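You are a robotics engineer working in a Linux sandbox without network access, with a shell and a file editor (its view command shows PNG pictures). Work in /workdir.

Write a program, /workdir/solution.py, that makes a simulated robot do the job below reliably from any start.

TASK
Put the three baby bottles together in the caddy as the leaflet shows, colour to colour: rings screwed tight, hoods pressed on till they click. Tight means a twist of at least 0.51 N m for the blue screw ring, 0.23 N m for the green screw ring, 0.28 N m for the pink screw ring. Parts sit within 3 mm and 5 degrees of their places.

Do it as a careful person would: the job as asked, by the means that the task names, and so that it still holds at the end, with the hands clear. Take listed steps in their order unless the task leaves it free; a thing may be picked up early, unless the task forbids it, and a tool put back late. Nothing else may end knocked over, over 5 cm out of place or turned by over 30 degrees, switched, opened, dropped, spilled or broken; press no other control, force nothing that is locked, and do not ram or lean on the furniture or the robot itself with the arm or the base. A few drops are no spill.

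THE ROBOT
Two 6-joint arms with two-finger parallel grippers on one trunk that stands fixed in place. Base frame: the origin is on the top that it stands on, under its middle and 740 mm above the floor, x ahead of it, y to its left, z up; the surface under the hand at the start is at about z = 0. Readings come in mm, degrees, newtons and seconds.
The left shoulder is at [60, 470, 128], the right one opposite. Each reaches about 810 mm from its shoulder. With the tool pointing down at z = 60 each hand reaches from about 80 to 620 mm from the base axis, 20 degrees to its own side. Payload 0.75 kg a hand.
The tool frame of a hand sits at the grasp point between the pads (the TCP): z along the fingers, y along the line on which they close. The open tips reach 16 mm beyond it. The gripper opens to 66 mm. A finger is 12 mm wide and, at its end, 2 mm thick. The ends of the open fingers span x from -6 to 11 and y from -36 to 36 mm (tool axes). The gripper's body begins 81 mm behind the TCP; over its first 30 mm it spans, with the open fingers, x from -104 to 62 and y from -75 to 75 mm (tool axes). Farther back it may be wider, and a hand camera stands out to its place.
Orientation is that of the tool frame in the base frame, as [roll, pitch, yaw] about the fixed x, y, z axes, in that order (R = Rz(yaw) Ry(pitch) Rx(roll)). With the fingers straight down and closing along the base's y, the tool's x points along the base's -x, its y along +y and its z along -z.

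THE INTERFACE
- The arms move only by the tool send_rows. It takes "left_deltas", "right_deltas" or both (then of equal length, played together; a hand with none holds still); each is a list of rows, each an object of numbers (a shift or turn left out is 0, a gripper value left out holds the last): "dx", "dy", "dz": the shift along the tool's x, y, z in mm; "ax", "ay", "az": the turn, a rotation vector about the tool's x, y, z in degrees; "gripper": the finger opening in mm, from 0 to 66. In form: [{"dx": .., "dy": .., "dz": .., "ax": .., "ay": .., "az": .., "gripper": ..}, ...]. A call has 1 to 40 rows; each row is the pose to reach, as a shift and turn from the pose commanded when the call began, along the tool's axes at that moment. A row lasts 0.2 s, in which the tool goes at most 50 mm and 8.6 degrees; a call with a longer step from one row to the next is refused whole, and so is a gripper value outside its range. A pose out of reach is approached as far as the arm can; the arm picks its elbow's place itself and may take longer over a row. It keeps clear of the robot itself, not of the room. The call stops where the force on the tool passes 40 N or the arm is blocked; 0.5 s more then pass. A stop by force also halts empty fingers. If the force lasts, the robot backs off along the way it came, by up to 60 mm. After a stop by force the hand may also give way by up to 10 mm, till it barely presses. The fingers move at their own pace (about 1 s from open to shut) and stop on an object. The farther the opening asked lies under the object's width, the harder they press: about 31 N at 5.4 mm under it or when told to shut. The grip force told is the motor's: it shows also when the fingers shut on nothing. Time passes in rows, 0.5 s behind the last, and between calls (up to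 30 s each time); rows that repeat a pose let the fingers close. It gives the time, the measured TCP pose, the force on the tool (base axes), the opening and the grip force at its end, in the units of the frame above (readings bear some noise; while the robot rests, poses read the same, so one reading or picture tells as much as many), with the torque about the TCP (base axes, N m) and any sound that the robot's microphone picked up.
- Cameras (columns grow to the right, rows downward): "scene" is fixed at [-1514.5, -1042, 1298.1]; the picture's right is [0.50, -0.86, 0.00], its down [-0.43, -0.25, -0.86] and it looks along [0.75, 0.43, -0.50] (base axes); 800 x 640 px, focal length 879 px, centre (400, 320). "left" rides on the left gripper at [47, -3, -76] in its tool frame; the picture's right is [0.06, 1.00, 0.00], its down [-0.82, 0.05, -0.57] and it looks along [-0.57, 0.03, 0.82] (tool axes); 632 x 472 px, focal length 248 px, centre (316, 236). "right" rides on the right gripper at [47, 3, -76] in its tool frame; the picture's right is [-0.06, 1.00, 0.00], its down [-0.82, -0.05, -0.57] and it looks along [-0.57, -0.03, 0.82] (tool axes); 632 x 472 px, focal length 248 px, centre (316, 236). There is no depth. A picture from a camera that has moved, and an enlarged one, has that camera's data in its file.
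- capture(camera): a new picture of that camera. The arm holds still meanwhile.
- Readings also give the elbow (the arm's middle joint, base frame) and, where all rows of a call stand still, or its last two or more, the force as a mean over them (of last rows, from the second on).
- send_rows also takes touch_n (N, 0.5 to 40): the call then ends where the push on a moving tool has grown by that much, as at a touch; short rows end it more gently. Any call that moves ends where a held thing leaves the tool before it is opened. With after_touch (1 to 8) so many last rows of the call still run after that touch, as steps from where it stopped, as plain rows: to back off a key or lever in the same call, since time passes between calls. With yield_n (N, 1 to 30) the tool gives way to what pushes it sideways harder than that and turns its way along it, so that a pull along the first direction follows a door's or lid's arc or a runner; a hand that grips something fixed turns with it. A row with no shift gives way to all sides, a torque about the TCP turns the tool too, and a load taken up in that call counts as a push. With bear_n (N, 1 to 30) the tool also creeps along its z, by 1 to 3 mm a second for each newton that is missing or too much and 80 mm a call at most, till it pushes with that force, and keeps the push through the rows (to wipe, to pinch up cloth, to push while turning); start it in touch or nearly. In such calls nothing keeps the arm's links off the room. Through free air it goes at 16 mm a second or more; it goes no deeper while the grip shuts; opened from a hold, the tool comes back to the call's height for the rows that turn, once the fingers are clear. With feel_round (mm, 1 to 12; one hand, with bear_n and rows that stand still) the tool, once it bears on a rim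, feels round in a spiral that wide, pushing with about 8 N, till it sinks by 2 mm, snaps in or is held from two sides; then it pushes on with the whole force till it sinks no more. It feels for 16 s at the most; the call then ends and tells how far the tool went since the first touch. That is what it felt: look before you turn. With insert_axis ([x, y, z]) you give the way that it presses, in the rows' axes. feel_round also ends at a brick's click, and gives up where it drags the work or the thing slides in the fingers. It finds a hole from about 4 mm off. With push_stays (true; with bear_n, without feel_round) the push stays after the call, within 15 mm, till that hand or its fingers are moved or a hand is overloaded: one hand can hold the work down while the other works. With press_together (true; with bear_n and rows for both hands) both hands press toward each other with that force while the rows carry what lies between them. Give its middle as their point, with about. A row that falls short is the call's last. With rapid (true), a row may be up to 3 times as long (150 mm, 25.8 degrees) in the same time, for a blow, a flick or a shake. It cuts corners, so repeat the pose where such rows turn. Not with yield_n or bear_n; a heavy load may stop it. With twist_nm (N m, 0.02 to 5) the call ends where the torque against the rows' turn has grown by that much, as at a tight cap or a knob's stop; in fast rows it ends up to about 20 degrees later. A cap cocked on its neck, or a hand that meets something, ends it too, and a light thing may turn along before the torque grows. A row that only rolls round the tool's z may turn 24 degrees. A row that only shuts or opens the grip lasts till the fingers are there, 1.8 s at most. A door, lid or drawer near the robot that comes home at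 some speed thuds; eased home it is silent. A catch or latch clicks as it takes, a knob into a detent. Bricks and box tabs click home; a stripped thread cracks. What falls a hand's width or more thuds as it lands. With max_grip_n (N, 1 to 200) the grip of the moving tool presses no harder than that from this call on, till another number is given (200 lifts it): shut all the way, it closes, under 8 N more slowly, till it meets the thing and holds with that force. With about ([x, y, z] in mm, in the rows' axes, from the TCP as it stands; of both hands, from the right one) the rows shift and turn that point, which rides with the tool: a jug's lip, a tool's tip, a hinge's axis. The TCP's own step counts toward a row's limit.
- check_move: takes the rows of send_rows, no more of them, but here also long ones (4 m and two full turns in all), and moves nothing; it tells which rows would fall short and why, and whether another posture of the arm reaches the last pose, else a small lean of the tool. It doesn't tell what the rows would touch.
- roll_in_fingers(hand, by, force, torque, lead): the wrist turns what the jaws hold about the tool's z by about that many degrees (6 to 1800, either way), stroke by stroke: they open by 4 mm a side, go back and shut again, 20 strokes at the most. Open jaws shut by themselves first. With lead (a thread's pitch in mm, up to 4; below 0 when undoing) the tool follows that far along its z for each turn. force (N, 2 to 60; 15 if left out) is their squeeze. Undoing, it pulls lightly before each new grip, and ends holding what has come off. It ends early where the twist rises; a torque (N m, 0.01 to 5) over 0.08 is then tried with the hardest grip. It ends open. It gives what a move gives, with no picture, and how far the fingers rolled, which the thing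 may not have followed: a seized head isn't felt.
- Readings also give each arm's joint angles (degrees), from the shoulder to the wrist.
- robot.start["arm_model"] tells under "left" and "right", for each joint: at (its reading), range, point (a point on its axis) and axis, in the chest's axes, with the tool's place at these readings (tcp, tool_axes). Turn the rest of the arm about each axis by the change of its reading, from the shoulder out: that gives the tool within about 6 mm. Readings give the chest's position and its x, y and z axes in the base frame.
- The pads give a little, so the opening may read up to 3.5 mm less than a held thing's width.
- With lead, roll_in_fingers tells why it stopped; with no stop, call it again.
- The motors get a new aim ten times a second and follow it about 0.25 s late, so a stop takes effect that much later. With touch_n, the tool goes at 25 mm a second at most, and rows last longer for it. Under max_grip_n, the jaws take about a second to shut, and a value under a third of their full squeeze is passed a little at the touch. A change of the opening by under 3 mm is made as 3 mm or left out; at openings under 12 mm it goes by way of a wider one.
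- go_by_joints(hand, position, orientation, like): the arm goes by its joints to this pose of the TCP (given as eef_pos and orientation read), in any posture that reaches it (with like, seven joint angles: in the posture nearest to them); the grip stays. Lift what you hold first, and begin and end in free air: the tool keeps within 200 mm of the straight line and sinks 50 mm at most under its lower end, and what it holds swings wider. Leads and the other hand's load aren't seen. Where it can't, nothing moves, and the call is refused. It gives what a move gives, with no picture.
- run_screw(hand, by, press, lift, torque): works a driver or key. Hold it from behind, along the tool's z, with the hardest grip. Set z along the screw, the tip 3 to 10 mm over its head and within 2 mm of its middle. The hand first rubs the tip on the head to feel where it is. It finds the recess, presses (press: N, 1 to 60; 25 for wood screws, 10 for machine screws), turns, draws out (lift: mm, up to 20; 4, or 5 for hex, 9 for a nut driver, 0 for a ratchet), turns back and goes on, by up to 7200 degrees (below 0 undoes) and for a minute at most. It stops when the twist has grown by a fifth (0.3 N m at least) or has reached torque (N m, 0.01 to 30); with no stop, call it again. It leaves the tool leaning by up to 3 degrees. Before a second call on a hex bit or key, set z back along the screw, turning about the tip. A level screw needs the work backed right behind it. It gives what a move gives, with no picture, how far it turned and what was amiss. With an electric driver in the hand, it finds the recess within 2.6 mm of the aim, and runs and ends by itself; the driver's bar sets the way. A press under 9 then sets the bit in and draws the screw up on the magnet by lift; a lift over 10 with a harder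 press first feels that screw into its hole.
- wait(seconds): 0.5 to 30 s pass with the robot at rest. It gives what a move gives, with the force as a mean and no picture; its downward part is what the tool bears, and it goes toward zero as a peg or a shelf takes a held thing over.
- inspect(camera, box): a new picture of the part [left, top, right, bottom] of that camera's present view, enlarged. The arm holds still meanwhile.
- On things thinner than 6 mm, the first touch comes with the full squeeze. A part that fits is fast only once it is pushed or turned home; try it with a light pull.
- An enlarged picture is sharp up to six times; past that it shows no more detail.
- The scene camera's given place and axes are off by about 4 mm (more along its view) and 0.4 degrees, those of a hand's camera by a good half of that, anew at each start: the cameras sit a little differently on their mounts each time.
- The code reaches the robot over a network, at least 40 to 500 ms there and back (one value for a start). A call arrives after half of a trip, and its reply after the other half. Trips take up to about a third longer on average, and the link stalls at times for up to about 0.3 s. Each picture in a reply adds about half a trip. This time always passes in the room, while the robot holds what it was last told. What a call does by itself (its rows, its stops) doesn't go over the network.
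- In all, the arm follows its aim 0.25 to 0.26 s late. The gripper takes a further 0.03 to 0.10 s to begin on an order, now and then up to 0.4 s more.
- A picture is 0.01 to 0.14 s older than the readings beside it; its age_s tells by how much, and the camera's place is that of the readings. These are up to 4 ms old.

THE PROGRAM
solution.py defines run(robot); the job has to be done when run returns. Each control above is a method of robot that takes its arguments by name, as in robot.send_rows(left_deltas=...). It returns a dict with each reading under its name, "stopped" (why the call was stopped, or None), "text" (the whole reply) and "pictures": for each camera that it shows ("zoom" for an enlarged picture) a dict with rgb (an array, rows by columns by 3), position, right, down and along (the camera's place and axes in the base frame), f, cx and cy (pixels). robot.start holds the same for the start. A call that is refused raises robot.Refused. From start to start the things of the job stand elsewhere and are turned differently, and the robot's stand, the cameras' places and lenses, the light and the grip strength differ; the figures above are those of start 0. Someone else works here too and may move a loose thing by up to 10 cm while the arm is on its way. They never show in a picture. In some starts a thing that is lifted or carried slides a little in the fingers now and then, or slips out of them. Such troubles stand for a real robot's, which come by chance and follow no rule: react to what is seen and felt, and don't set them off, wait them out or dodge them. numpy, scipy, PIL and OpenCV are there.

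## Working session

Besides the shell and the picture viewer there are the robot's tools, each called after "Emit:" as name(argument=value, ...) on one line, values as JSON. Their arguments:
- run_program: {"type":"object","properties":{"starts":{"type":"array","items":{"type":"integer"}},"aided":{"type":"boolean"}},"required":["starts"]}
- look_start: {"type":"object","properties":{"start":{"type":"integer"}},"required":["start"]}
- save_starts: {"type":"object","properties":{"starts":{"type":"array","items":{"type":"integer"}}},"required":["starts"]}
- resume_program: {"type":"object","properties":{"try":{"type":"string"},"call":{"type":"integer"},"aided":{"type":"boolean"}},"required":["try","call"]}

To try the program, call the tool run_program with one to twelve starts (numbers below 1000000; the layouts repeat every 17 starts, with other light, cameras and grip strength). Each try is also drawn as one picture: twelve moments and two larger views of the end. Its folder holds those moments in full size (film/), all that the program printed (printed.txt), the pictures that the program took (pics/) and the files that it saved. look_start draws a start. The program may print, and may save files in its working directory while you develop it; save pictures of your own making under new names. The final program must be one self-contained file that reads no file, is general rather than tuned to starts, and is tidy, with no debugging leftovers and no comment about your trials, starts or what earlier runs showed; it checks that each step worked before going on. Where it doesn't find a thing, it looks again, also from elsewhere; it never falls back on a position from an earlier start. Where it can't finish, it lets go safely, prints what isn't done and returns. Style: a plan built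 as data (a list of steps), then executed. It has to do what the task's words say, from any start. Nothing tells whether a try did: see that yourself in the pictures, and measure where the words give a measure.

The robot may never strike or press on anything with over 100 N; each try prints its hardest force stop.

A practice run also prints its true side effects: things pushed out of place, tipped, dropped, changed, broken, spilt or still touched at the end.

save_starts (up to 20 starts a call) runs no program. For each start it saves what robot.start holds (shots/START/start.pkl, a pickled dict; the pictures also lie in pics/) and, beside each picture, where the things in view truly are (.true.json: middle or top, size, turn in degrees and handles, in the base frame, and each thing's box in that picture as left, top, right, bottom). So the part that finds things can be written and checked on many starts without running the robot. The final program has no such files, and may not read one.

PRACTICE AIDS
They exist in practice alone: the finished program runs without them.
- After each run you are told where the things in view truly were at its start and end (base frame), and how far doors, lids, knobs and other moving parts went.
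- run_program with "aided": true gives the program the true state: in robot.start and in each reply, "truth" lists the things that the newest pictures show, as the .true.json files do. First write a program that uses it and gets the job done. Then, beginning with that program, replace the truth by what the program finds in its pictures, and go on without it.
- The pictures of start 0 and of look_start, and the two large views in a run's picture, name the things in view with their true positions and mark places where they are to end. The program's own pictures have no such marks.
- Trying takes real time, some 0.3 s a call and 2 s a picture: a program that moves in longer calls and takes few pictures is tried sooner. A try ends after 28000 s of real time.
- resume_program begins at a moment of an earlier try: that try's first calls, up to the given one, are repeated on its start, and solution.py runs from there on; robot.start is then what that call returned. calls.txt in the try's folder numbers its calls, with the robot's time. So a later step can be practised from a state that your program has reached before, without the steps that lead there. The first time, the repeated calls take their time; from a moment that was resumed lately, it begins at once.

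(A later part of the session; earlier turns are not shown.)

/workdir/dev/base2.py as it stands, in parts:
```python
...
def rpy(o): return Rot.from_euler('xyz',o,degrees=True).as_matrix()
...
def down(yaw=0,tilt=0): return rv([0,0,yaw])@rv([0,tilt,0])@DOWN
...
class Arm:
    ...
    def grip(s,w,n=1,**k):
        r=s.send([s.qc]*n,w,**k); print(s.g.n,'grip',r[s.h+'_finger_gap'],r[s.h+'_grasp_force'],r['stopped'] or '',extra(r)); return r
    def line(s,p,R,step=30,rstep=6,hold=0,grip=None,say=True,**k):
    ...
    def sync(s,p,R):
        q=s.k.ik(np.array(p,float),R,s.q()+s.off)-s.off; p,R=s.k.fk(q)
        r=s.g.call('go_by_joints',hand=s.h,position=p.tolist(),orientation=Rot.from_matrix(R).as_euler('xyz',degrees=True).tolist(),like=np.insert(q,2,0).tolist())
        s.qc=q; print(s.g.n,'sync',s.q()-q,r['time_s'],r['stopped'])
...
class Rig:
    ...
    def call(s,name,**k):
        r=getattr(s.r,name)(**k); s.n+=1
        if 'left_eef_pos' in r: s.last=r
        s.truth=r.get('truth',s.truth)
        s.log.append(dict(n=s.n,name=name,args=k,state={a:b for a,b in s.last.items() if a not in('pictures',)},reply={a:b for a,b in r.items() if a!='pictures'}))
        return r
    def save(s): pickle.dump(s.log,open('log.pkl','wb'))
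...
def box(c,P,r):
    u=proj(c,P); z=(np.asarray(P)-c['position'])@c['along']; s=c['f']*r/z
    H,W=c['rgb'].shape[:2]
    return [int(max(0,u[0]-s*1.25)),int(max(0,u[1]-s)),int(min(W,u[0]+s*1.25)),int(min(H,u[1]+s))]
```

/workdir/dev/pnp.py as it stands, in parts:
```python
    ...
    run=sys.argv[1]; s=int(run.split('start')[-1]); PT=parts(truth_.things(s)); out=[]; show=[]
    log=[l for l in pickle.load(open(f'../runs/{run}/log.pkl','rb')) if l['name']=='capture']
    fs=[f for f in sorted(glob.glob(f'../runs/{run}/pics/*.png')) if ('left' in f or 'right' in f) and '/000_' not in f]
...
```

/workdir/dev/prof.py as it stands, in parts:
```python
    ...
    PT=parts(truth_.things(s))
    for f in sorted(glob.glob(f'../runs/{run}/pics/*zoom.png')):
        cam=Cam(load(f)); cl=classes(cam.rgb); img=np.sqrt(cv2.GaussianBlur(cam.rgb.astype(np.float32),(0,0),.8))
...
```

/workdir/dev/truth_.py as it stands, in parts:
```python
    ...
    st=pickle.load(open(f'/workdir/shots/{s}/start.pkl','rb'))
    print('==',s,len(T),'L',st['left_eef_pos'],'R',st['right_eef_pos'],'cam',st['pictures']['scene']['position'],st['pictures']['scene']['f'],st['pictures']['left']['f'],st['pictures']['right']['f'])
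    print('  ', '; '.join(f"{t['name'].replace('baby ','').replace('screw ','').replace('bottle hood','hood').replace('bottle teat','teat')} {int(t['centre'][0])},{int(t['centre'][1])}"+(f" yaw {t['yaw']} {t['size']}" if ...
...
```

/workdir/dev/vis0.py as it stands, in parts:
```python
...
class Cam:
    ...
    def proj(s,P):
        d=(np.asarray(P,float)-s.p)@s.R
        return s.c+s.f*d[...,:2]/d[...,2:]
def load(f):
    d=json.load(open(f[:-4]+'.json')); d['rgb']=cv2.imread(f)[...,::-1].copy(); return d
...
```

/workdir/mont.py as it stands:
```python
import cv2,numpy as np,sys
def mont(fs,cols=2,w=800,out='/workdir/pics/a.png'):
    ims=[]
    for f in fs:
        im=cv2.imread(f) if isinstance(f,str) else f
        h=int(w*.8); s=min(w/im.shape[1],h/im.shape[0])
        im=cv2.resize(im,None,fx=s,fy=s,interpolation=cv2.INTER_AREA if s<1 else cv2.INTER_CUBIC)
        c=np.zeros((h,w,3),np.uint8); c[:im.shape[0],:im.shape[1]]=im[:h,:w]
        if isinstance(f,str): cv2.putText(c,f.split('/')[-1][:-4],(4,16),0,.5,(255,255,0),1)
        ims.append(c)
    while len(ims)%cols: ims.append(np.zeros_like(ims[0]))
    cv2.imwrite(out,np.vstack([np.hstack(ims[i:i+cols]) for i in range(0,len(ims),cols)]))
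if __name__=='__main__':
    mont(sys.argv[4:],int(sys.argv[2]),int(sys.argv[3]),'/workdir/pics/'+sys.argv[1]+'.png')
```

Emit:
run_program(starts=[2], aided=true)

```text
start 2: the program crashed; ended at 2 s after 2 calls; force stops 0; side effects: none; picture: runs/009_start2/film.png
truly, at the start (base frame, mm): bottle caddy middle [329.0, -37.0, 17.0], turned -89.0 degrees; blue baby bottle middle [68.0, -242.0, 53.0], turned 71.0 degrees; bottle teat middle [422.0, 284.0, 20.0], turned -22.0 degrees; green baby bottle middle [293.0, -240.0, 53.0], turned -98.0 degrees; bottle teat middle [303.0, 145.0, 20.0], turned 51.0 degrees; pink baby bottle middle [380.0, -363.0, 53.0], turned -108.0 degrees; bottle teat middle [243.0, 321.0, 20.0], turned -62.0 degrees; blue screw ring middle [436.0, 10.0, 8.0], turned 123.0 degrees; blue bottle hood middle [211.0, 37.0, 26.0], turned 52.0 degrees; green screw ring middle [390.0, 170.0, 8.0], turned -171.0 degrees; green bottle hood middle [315.0, -468.0, 26.0], turned -9.0 degrees; pink screw ring middle [212.0, 126.0, 8.0], turned -71.0 degrees; pink bottle hood middle [172.0, -257.0, 26.0], turned -63.0 degrees; baby bottle leaflet middle [621.0, 75.0, 133.0], turned -96.0 degrees
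truly, at the end (base frame, mm): bottle caddy middle [329.0, -37.0, 17.0], turned -89.0 degrees; blue baby bottle middle [68.0, -242.0, 53.0], turned 71.0 degrees; bottle teat middle [422.0, 284.0, 20.0], turned -22.0 degrees; green baby bottle middle [293.0, -240.0, 53.0], turned -98.0 degrees; bottle teat middle [303.0, 145.0, 20.0], turned 51.0 degrees; pink baby bottle middle [380.0, -363.0, 53.0], turned -108.0 degrees; bottle teat middle [243.0, 321.0, 20.0], turned -62.0 degrees; blue screw ring middle [436.0, 10.0, 8.0], turned 123.0 degrees; blue bottle hood middle [211.0, 37.0, 26.0], turned 52.0 degrees; green screw ring middle [390.0, 170.0, 8.0], turned -171.0 degrees; green bottle hood middle [315.0, -468.0, 26.0], turned -9.0 degrees; pink screw ring middle [212.0, 126.0, 8.0], turned -71.0 degrees; pink bottle hood middle [172.0, -257.0, 26.0], turned -63.0 degrees; baby bottle leaflet middle [621.0, 75.0, 133.0], turned -96.0 degrees
1 sync [ 0.5   1.18 -0.04 -0.09 -0.38  0.28] 1.6 None
Traceback (most recent call last):
  File "solution.py", line 105, in run
    L.sync([300,400,280],down()); A.sync([150,-760,200],down(-45))
                                  ~~~~~~^^^^^^^^^^^^^^^^^^^^^^^^^^
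  File "solution.py", line 76, in sync
    r=s.g.call('go_by_joints',hand=s.h,position=p.tolist(),orientation=Rot.from_matrix(R).as_euler('xyz',degrees=True).tolist(),like=np.insert(q,2,0).tolist())
  File "solution.py", line 83, in call
    r=getattr(s.r,name)(**k); s.n+=1
Refused: it found no way there; nothing moved
```

```bash
cd /workdir; python3 mont.py b 3 632 $(ls runs/008_start14/pics/*_right.png | tail -n +2); cd dev; cat > geo.py <<'E'
from vis0 import *
import sys; sys.path.append('..'); from mont import mont
run=sys.argv[1]
log=[l for l in pickle.load(open(f'../runs/{run}/log.pkl','rb')) if l['name']=='inspect']
ims=[]
for f,l in zip(sorted(glob.glob(f'../runs/{run}/pics/*zoom.png')),log):
    cam=Cam(load(f)); S=l['state']; p,R=np.array(S['right_eef_pos']),rpy(S['right_orientation'])
    ax=0 if abs(R[:,0]@cam.R[:,2])<.5 else 1
    u,v=np.meshgrid(np.arange(-140,140,.3),np.arange(-200,40,.3))
    xy=cam.proj(p+u[...,None]*R[:,ax]+v[...,None]*R[:,2]).astype(np.float32)-.5
    im=cv2.remap(cam.rgb[...,::-1],xy[...,0],xy[...,1],cv2.INTER_CUBIC); im=(255*(im/255.)**.55).astype(np.uint8)
    for a in range(-140,141,20): cv2.line(im,(int((a+140)/.3),0),(int((a+140)/.3),900),(0,0,255) if a==0 else (255,200,0),1); cv2.putText(im,str(a),(int((a+140)/.3),790),0,.5,(0,0,255),1)
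    for a in range(-200,41,20): cv2.line(im,(0,int((a+200)/.3)),(1000,int((a+200)/.3)),(0,0,255) if a==0 else (255,200,0),1); cv2.putText(im,str(a),(0,int((a+200)/.3)),0,.5,(0,0,255),1)
    ims.append(im)
mont(ims,2,1000)
E
python3 geo.py 009_start2
```

```text
Traceback (most recent call last):
  File "/workdir/dev/geo.py", line 15, in <module>
    mont(ims,2,1000)
    ~~~~^^^^^^^^^^^^
  File "/workdir/mont.py", line 12, in mont
    cv2.imwrite(out,np.vstack([np.hstack(ims[i:i+cols]) for i in range(0,len(ims),cols)]))
                    ~~~~~~~~~^^^^^^^^^^^^^^^^^^^^^^^^^^^^^^^^^^^^^^^^^^^^^^^^^^^^^^^^^^^^
ValueError: need at least one array to concatenate
```

View /workdir/pics/a.png

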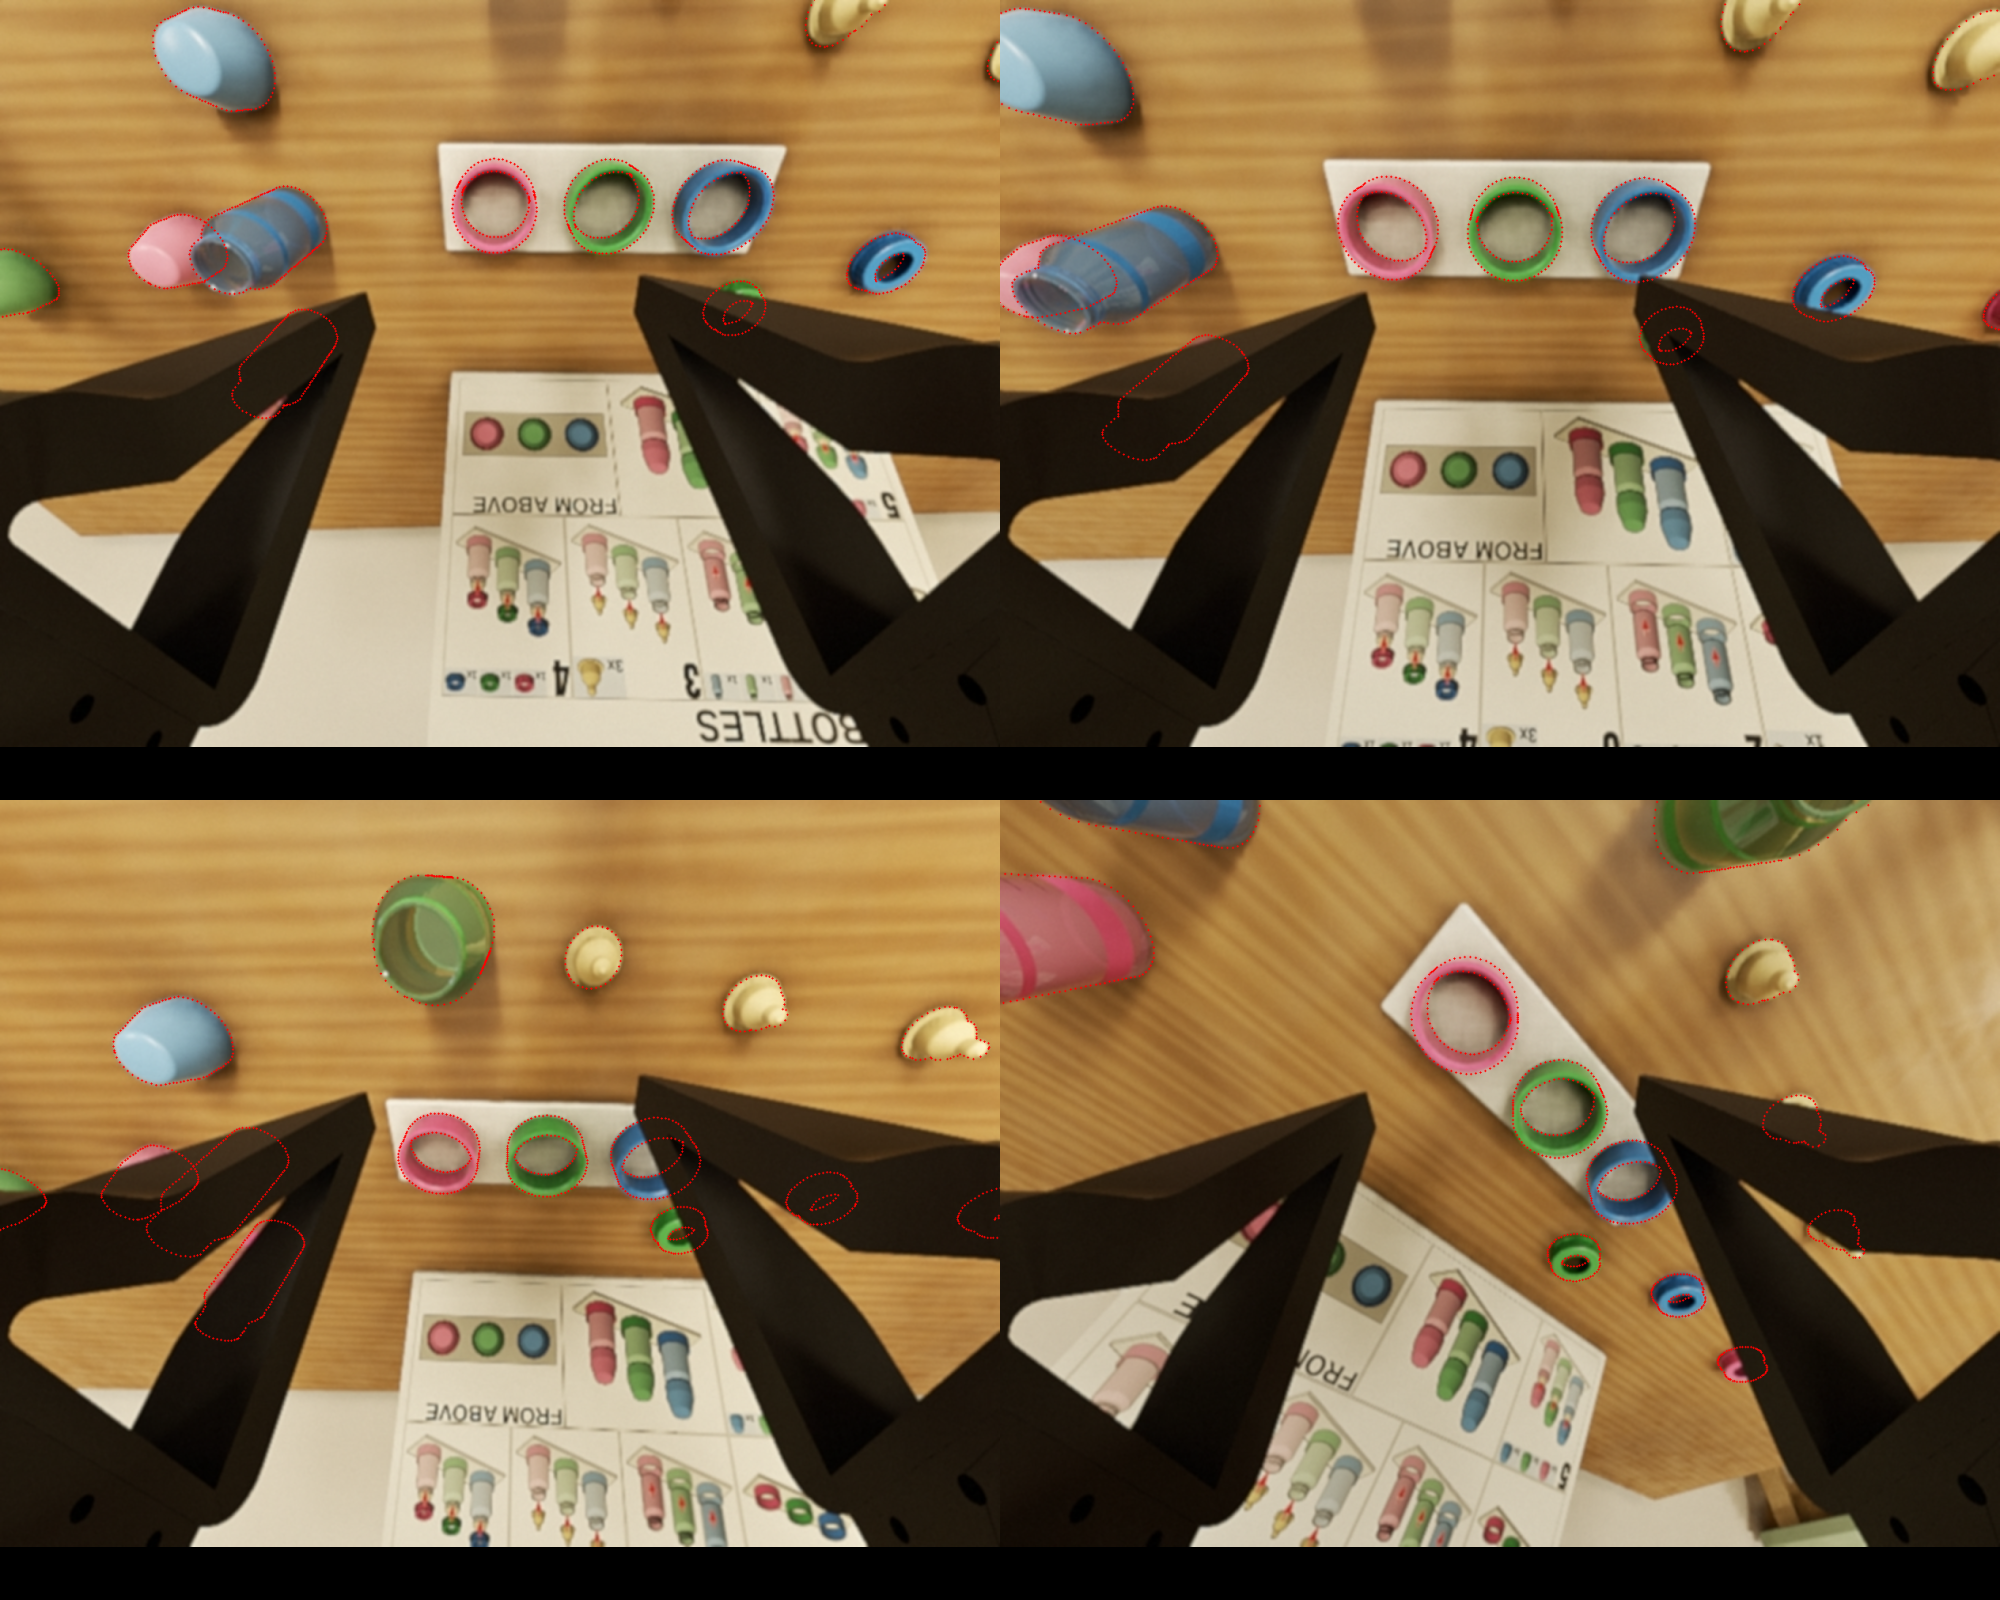

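View /workdir/pics/b.png

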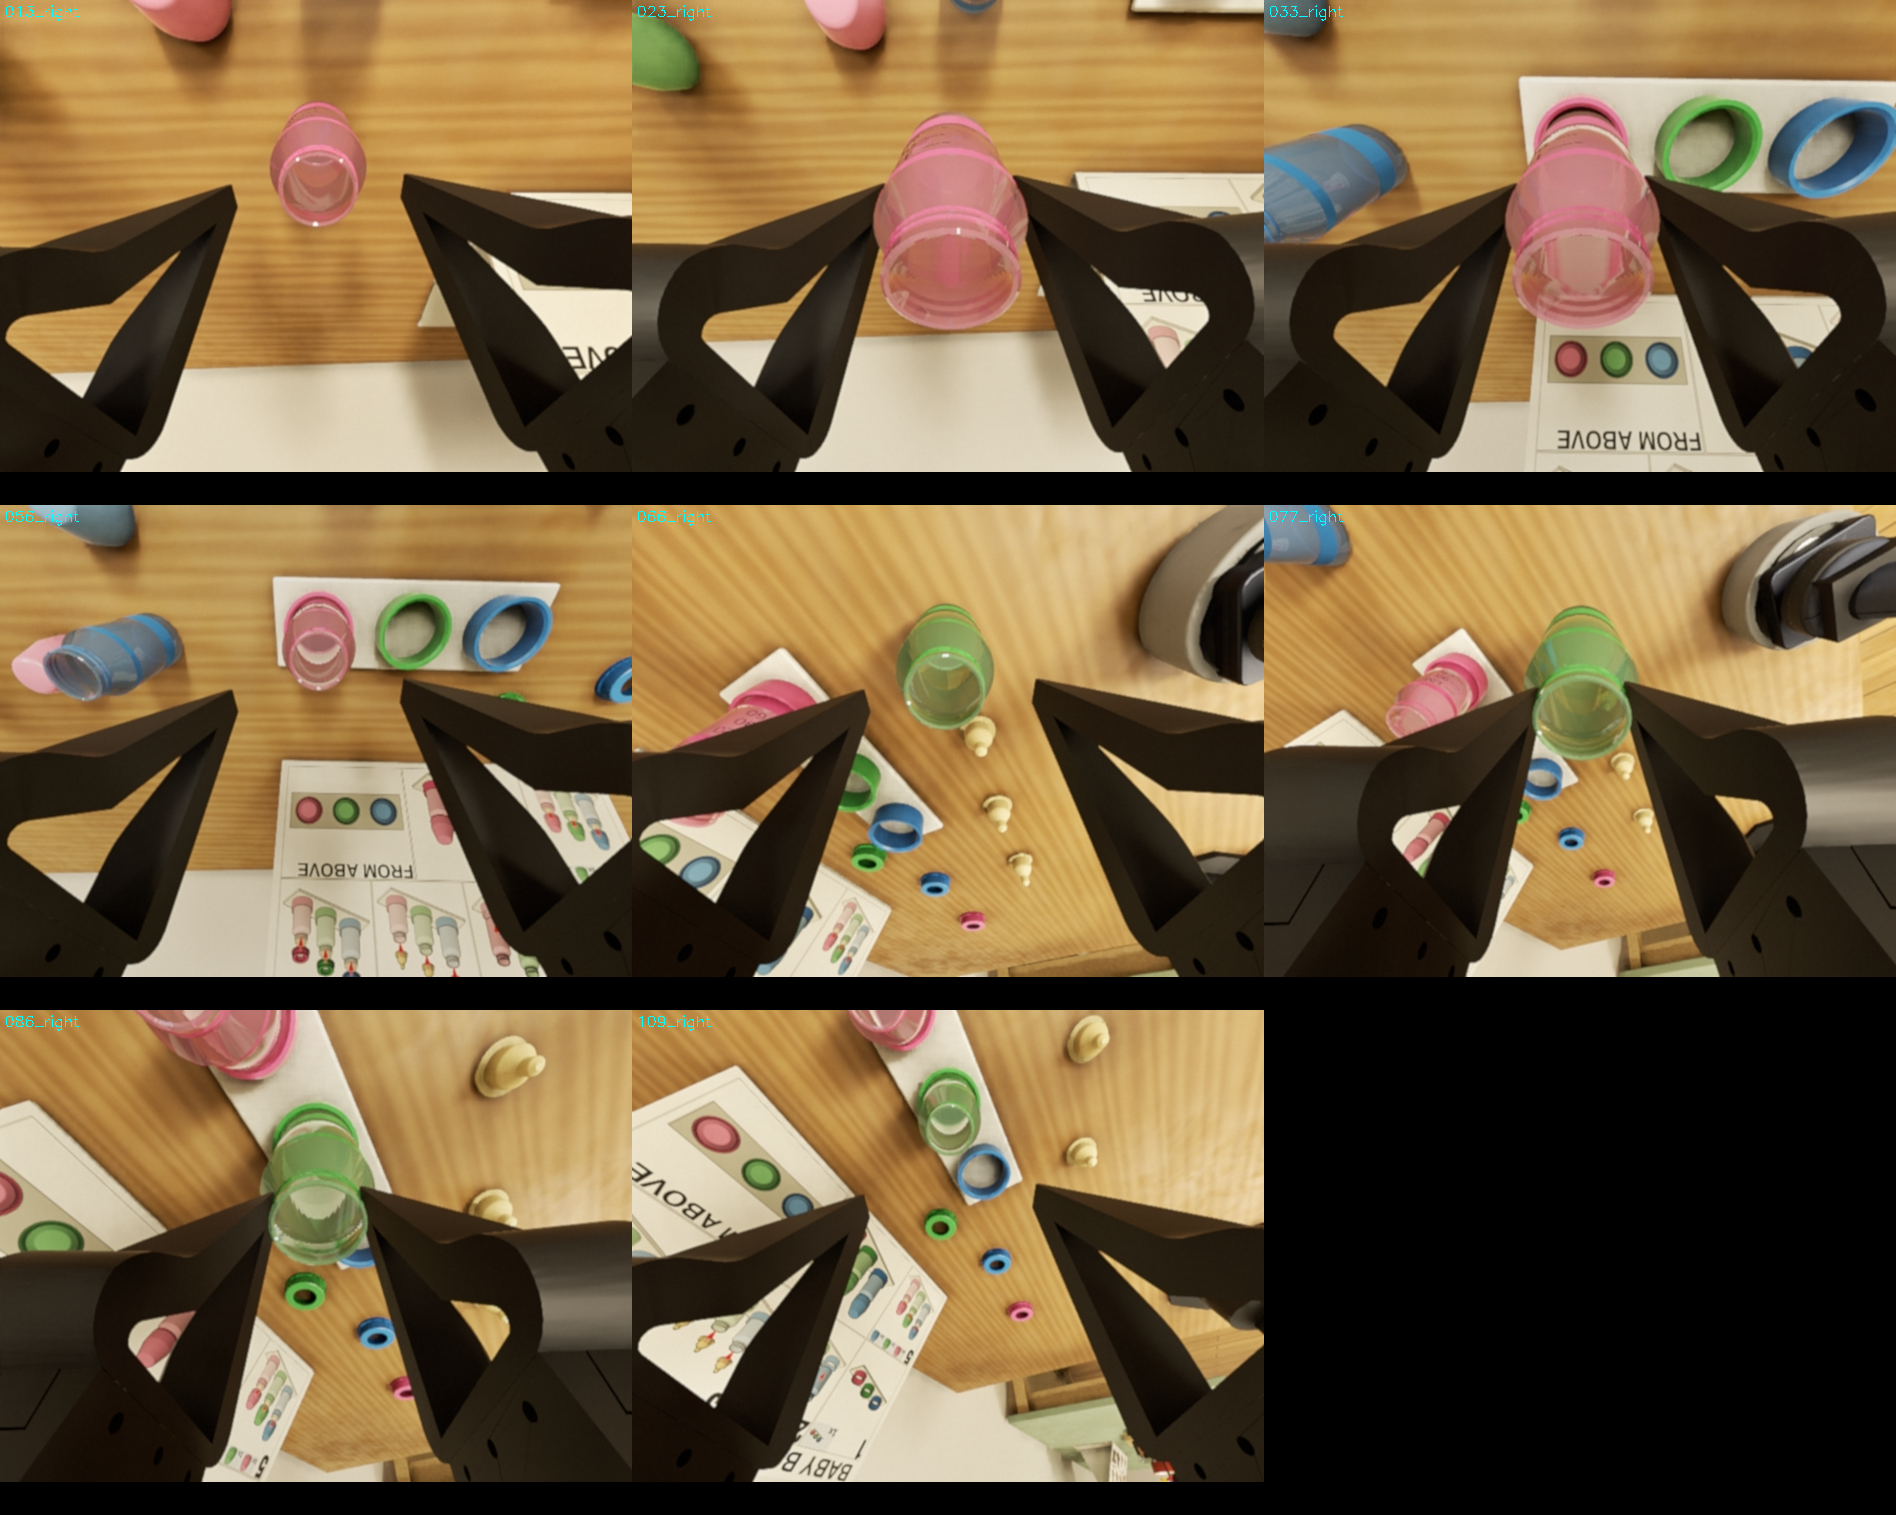

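```bash
cd /workdir; cat dev/base2.py > solution.py; cat >> solution.py <<'E'
def run(robot):
  g=Rig(robot)
  try:
    L=Arm(g,'left'); A=Arm(g,'right'); c=robot.start['pictures']['scene']
    L.sync([300,400,280],down()); A.line([330,-500,250],down(0)); A.line([230,-760,250],down(-20))
    for h,arm,P in (('right',A,np.array([230,-760,230.])),):
      for k,(ax,gr) in enumerate([('y',66),('x',66),('x',50),('-x',25)]):
        v=P+[0,0,70]-c['position']; v/=np.linalg.norm(v)
        z=np.array([0,0,-1.]); z-=v*(v@z); z/=np.linalg.norm(z)
        R=np.c_[np.cross(v,z),v,z] if ax=='y' else np.c_[-v,np.cross(z,-v),z]
        if ax=='-x': R=np.c_[np.cross(v,z),v,z]
        arm.line(P,R); arm.grip(gr)
        g.call('inspect',camera='scene',box=box(c,P-R[:,2]*90,135))
  finally: g.save()
E
```

```text
(no output)
```

Emit:
run_program(starts=[2], aided=true)

```text
start 2: the program ran to its end; ended at 25 s after 15 calls; force stops 0; side effects: none; picture: runs/010_start2/film.png
truly, at the start (base frame, mm): bottle caddy middle [329.0, -37.0, 17.0], turned -89.0 degrees; blue baby bottle middle [68.0, -242.0, 53.0], turned 71.0 degrees; bottle teat middle [422.0, 284.0, 20.0], turned -22.0 degrees; green baby bottle middle [293.0, -240.0, 53.0], turned -98.0 degrees; bottle teat middle [303.0, 145.0, 20.0], turned 51.0 degrees; pink baby bottle middle [380.0, -363.0, 53.0], turned -108.0 degrees; bottle teat middle [243.0, 321.0, 20.0], turned -62.0 degrees; blue screw ring middle [436.0, 10.0, 8.0], turned 123.0 degrees; blue bottle hood middle [211.0, 37.0, 26.0], turned 52.0 degrees; green screw ring middle [390.0, 170.0, 8.0], turned -171.0 degrees; green bottle hood middle [315.0, -468.0, 26.0], turned -9.0 degrees; pink screw ring middle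 [212.0, 126.0, 8.0], turned -71.0 degrees; pink bottle hood middle [172.0, -257.0, 26.0], turned -63.0 degrees; baby bottle leaflet middle [621.0, 75.0, 133.0], turned -96.0 degrees
truly, at the end (base frame, mm): bottle caddy middle [329.0, -37.0, 17.0], turned -89.0 degrees; blue baby bottle middle [68.0, -242.0, 53.0], turned 71.0 degrees; bottle teat middle [422.0, 284.0, 20.0], turned -22.0 degrees; green baby bottle middle [293.0, -240.0, 53.0], turned -98.0 degrees; bottle teat middle [303.0, 145.0, 20.0], turned 51.0 degrees; pink baby bottle middle [380.0, -363.0, 53.0], turned -108.0 degrees; bottle teat middle [243.0, 321.0, 20.0], turned -62.0 degrees; blue screw ring middle [436.0, 10.0, 8.0], turned 123.0 degrees; blue bottle hood middle [211.0, 37.0, 26.0], turned 52.0 degrees; green screw ring middle [390.0, 170.0, 8.0], turned -171.0 degrees; green bottle hood middle [315.0, -468.0, 26.0], turned -9.0 degrees; pink screw ring middle [212.0, 126.0, 8.0], turned -71.0 degrees; pink bottle hood middle [172.0, -257.0, 26.0], turned -63.0 degrees
1 sync [ 0.5   1.18 -0.04 -0.09 -0.38  0.28] 1.6 None
2 r [ 330. -500.  250.] err [-1.1 -0.2 -0.9] [ 1.1 -0.1  0.1] F [-9.2, 2.1, -5.2] [-0.05, 0.35, -0.01]  
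3 r [ 230. -760.  250.] err [-1.   0.1 -8.9] [1.52 0.09 0.29] F [-3.8, 9.0, -7.6] [-0.27, -0.22, -0.04]  
4 r [ 230. -760.  230.] err [ 0.4 -0.3 -8. ] [ 1.57 -0.35  0.07] F [-8.4, 6.3, -4.8] [-0.09, -0.3, 0.16]  
5 grip 66.0 0.0  
7 r [ 230. -760.  230.] err [-0.1 -1.3 -6.8] [ 1.46 -0.29  0.08] F [4.8, -4.8, -0.7] [0.14, 0.23, -0.12]  
8 grip 66.0 0.2  
10 r [ 230. -760.  230.] err [ 0.  -1.3 -6.4] [ 1.3  -0.36 -0.22] F [1.0, -2.3, -5.6] [-0.12, -0.07, 0.12]  
11 grip 49.9 0.0  
13 r [ 230. -760.  230.] err [-0.3 -0.2 -6.4] [ 1.53 -0.26  0.07] F [-4.2, 4.2, -5.7] [-0.13, -0.14, 0.08]  
14 grip 25.0 0.0
```

```bash
cd /workdir/dev; python3 geo.py 010_start2
```

```text
(no output)
```

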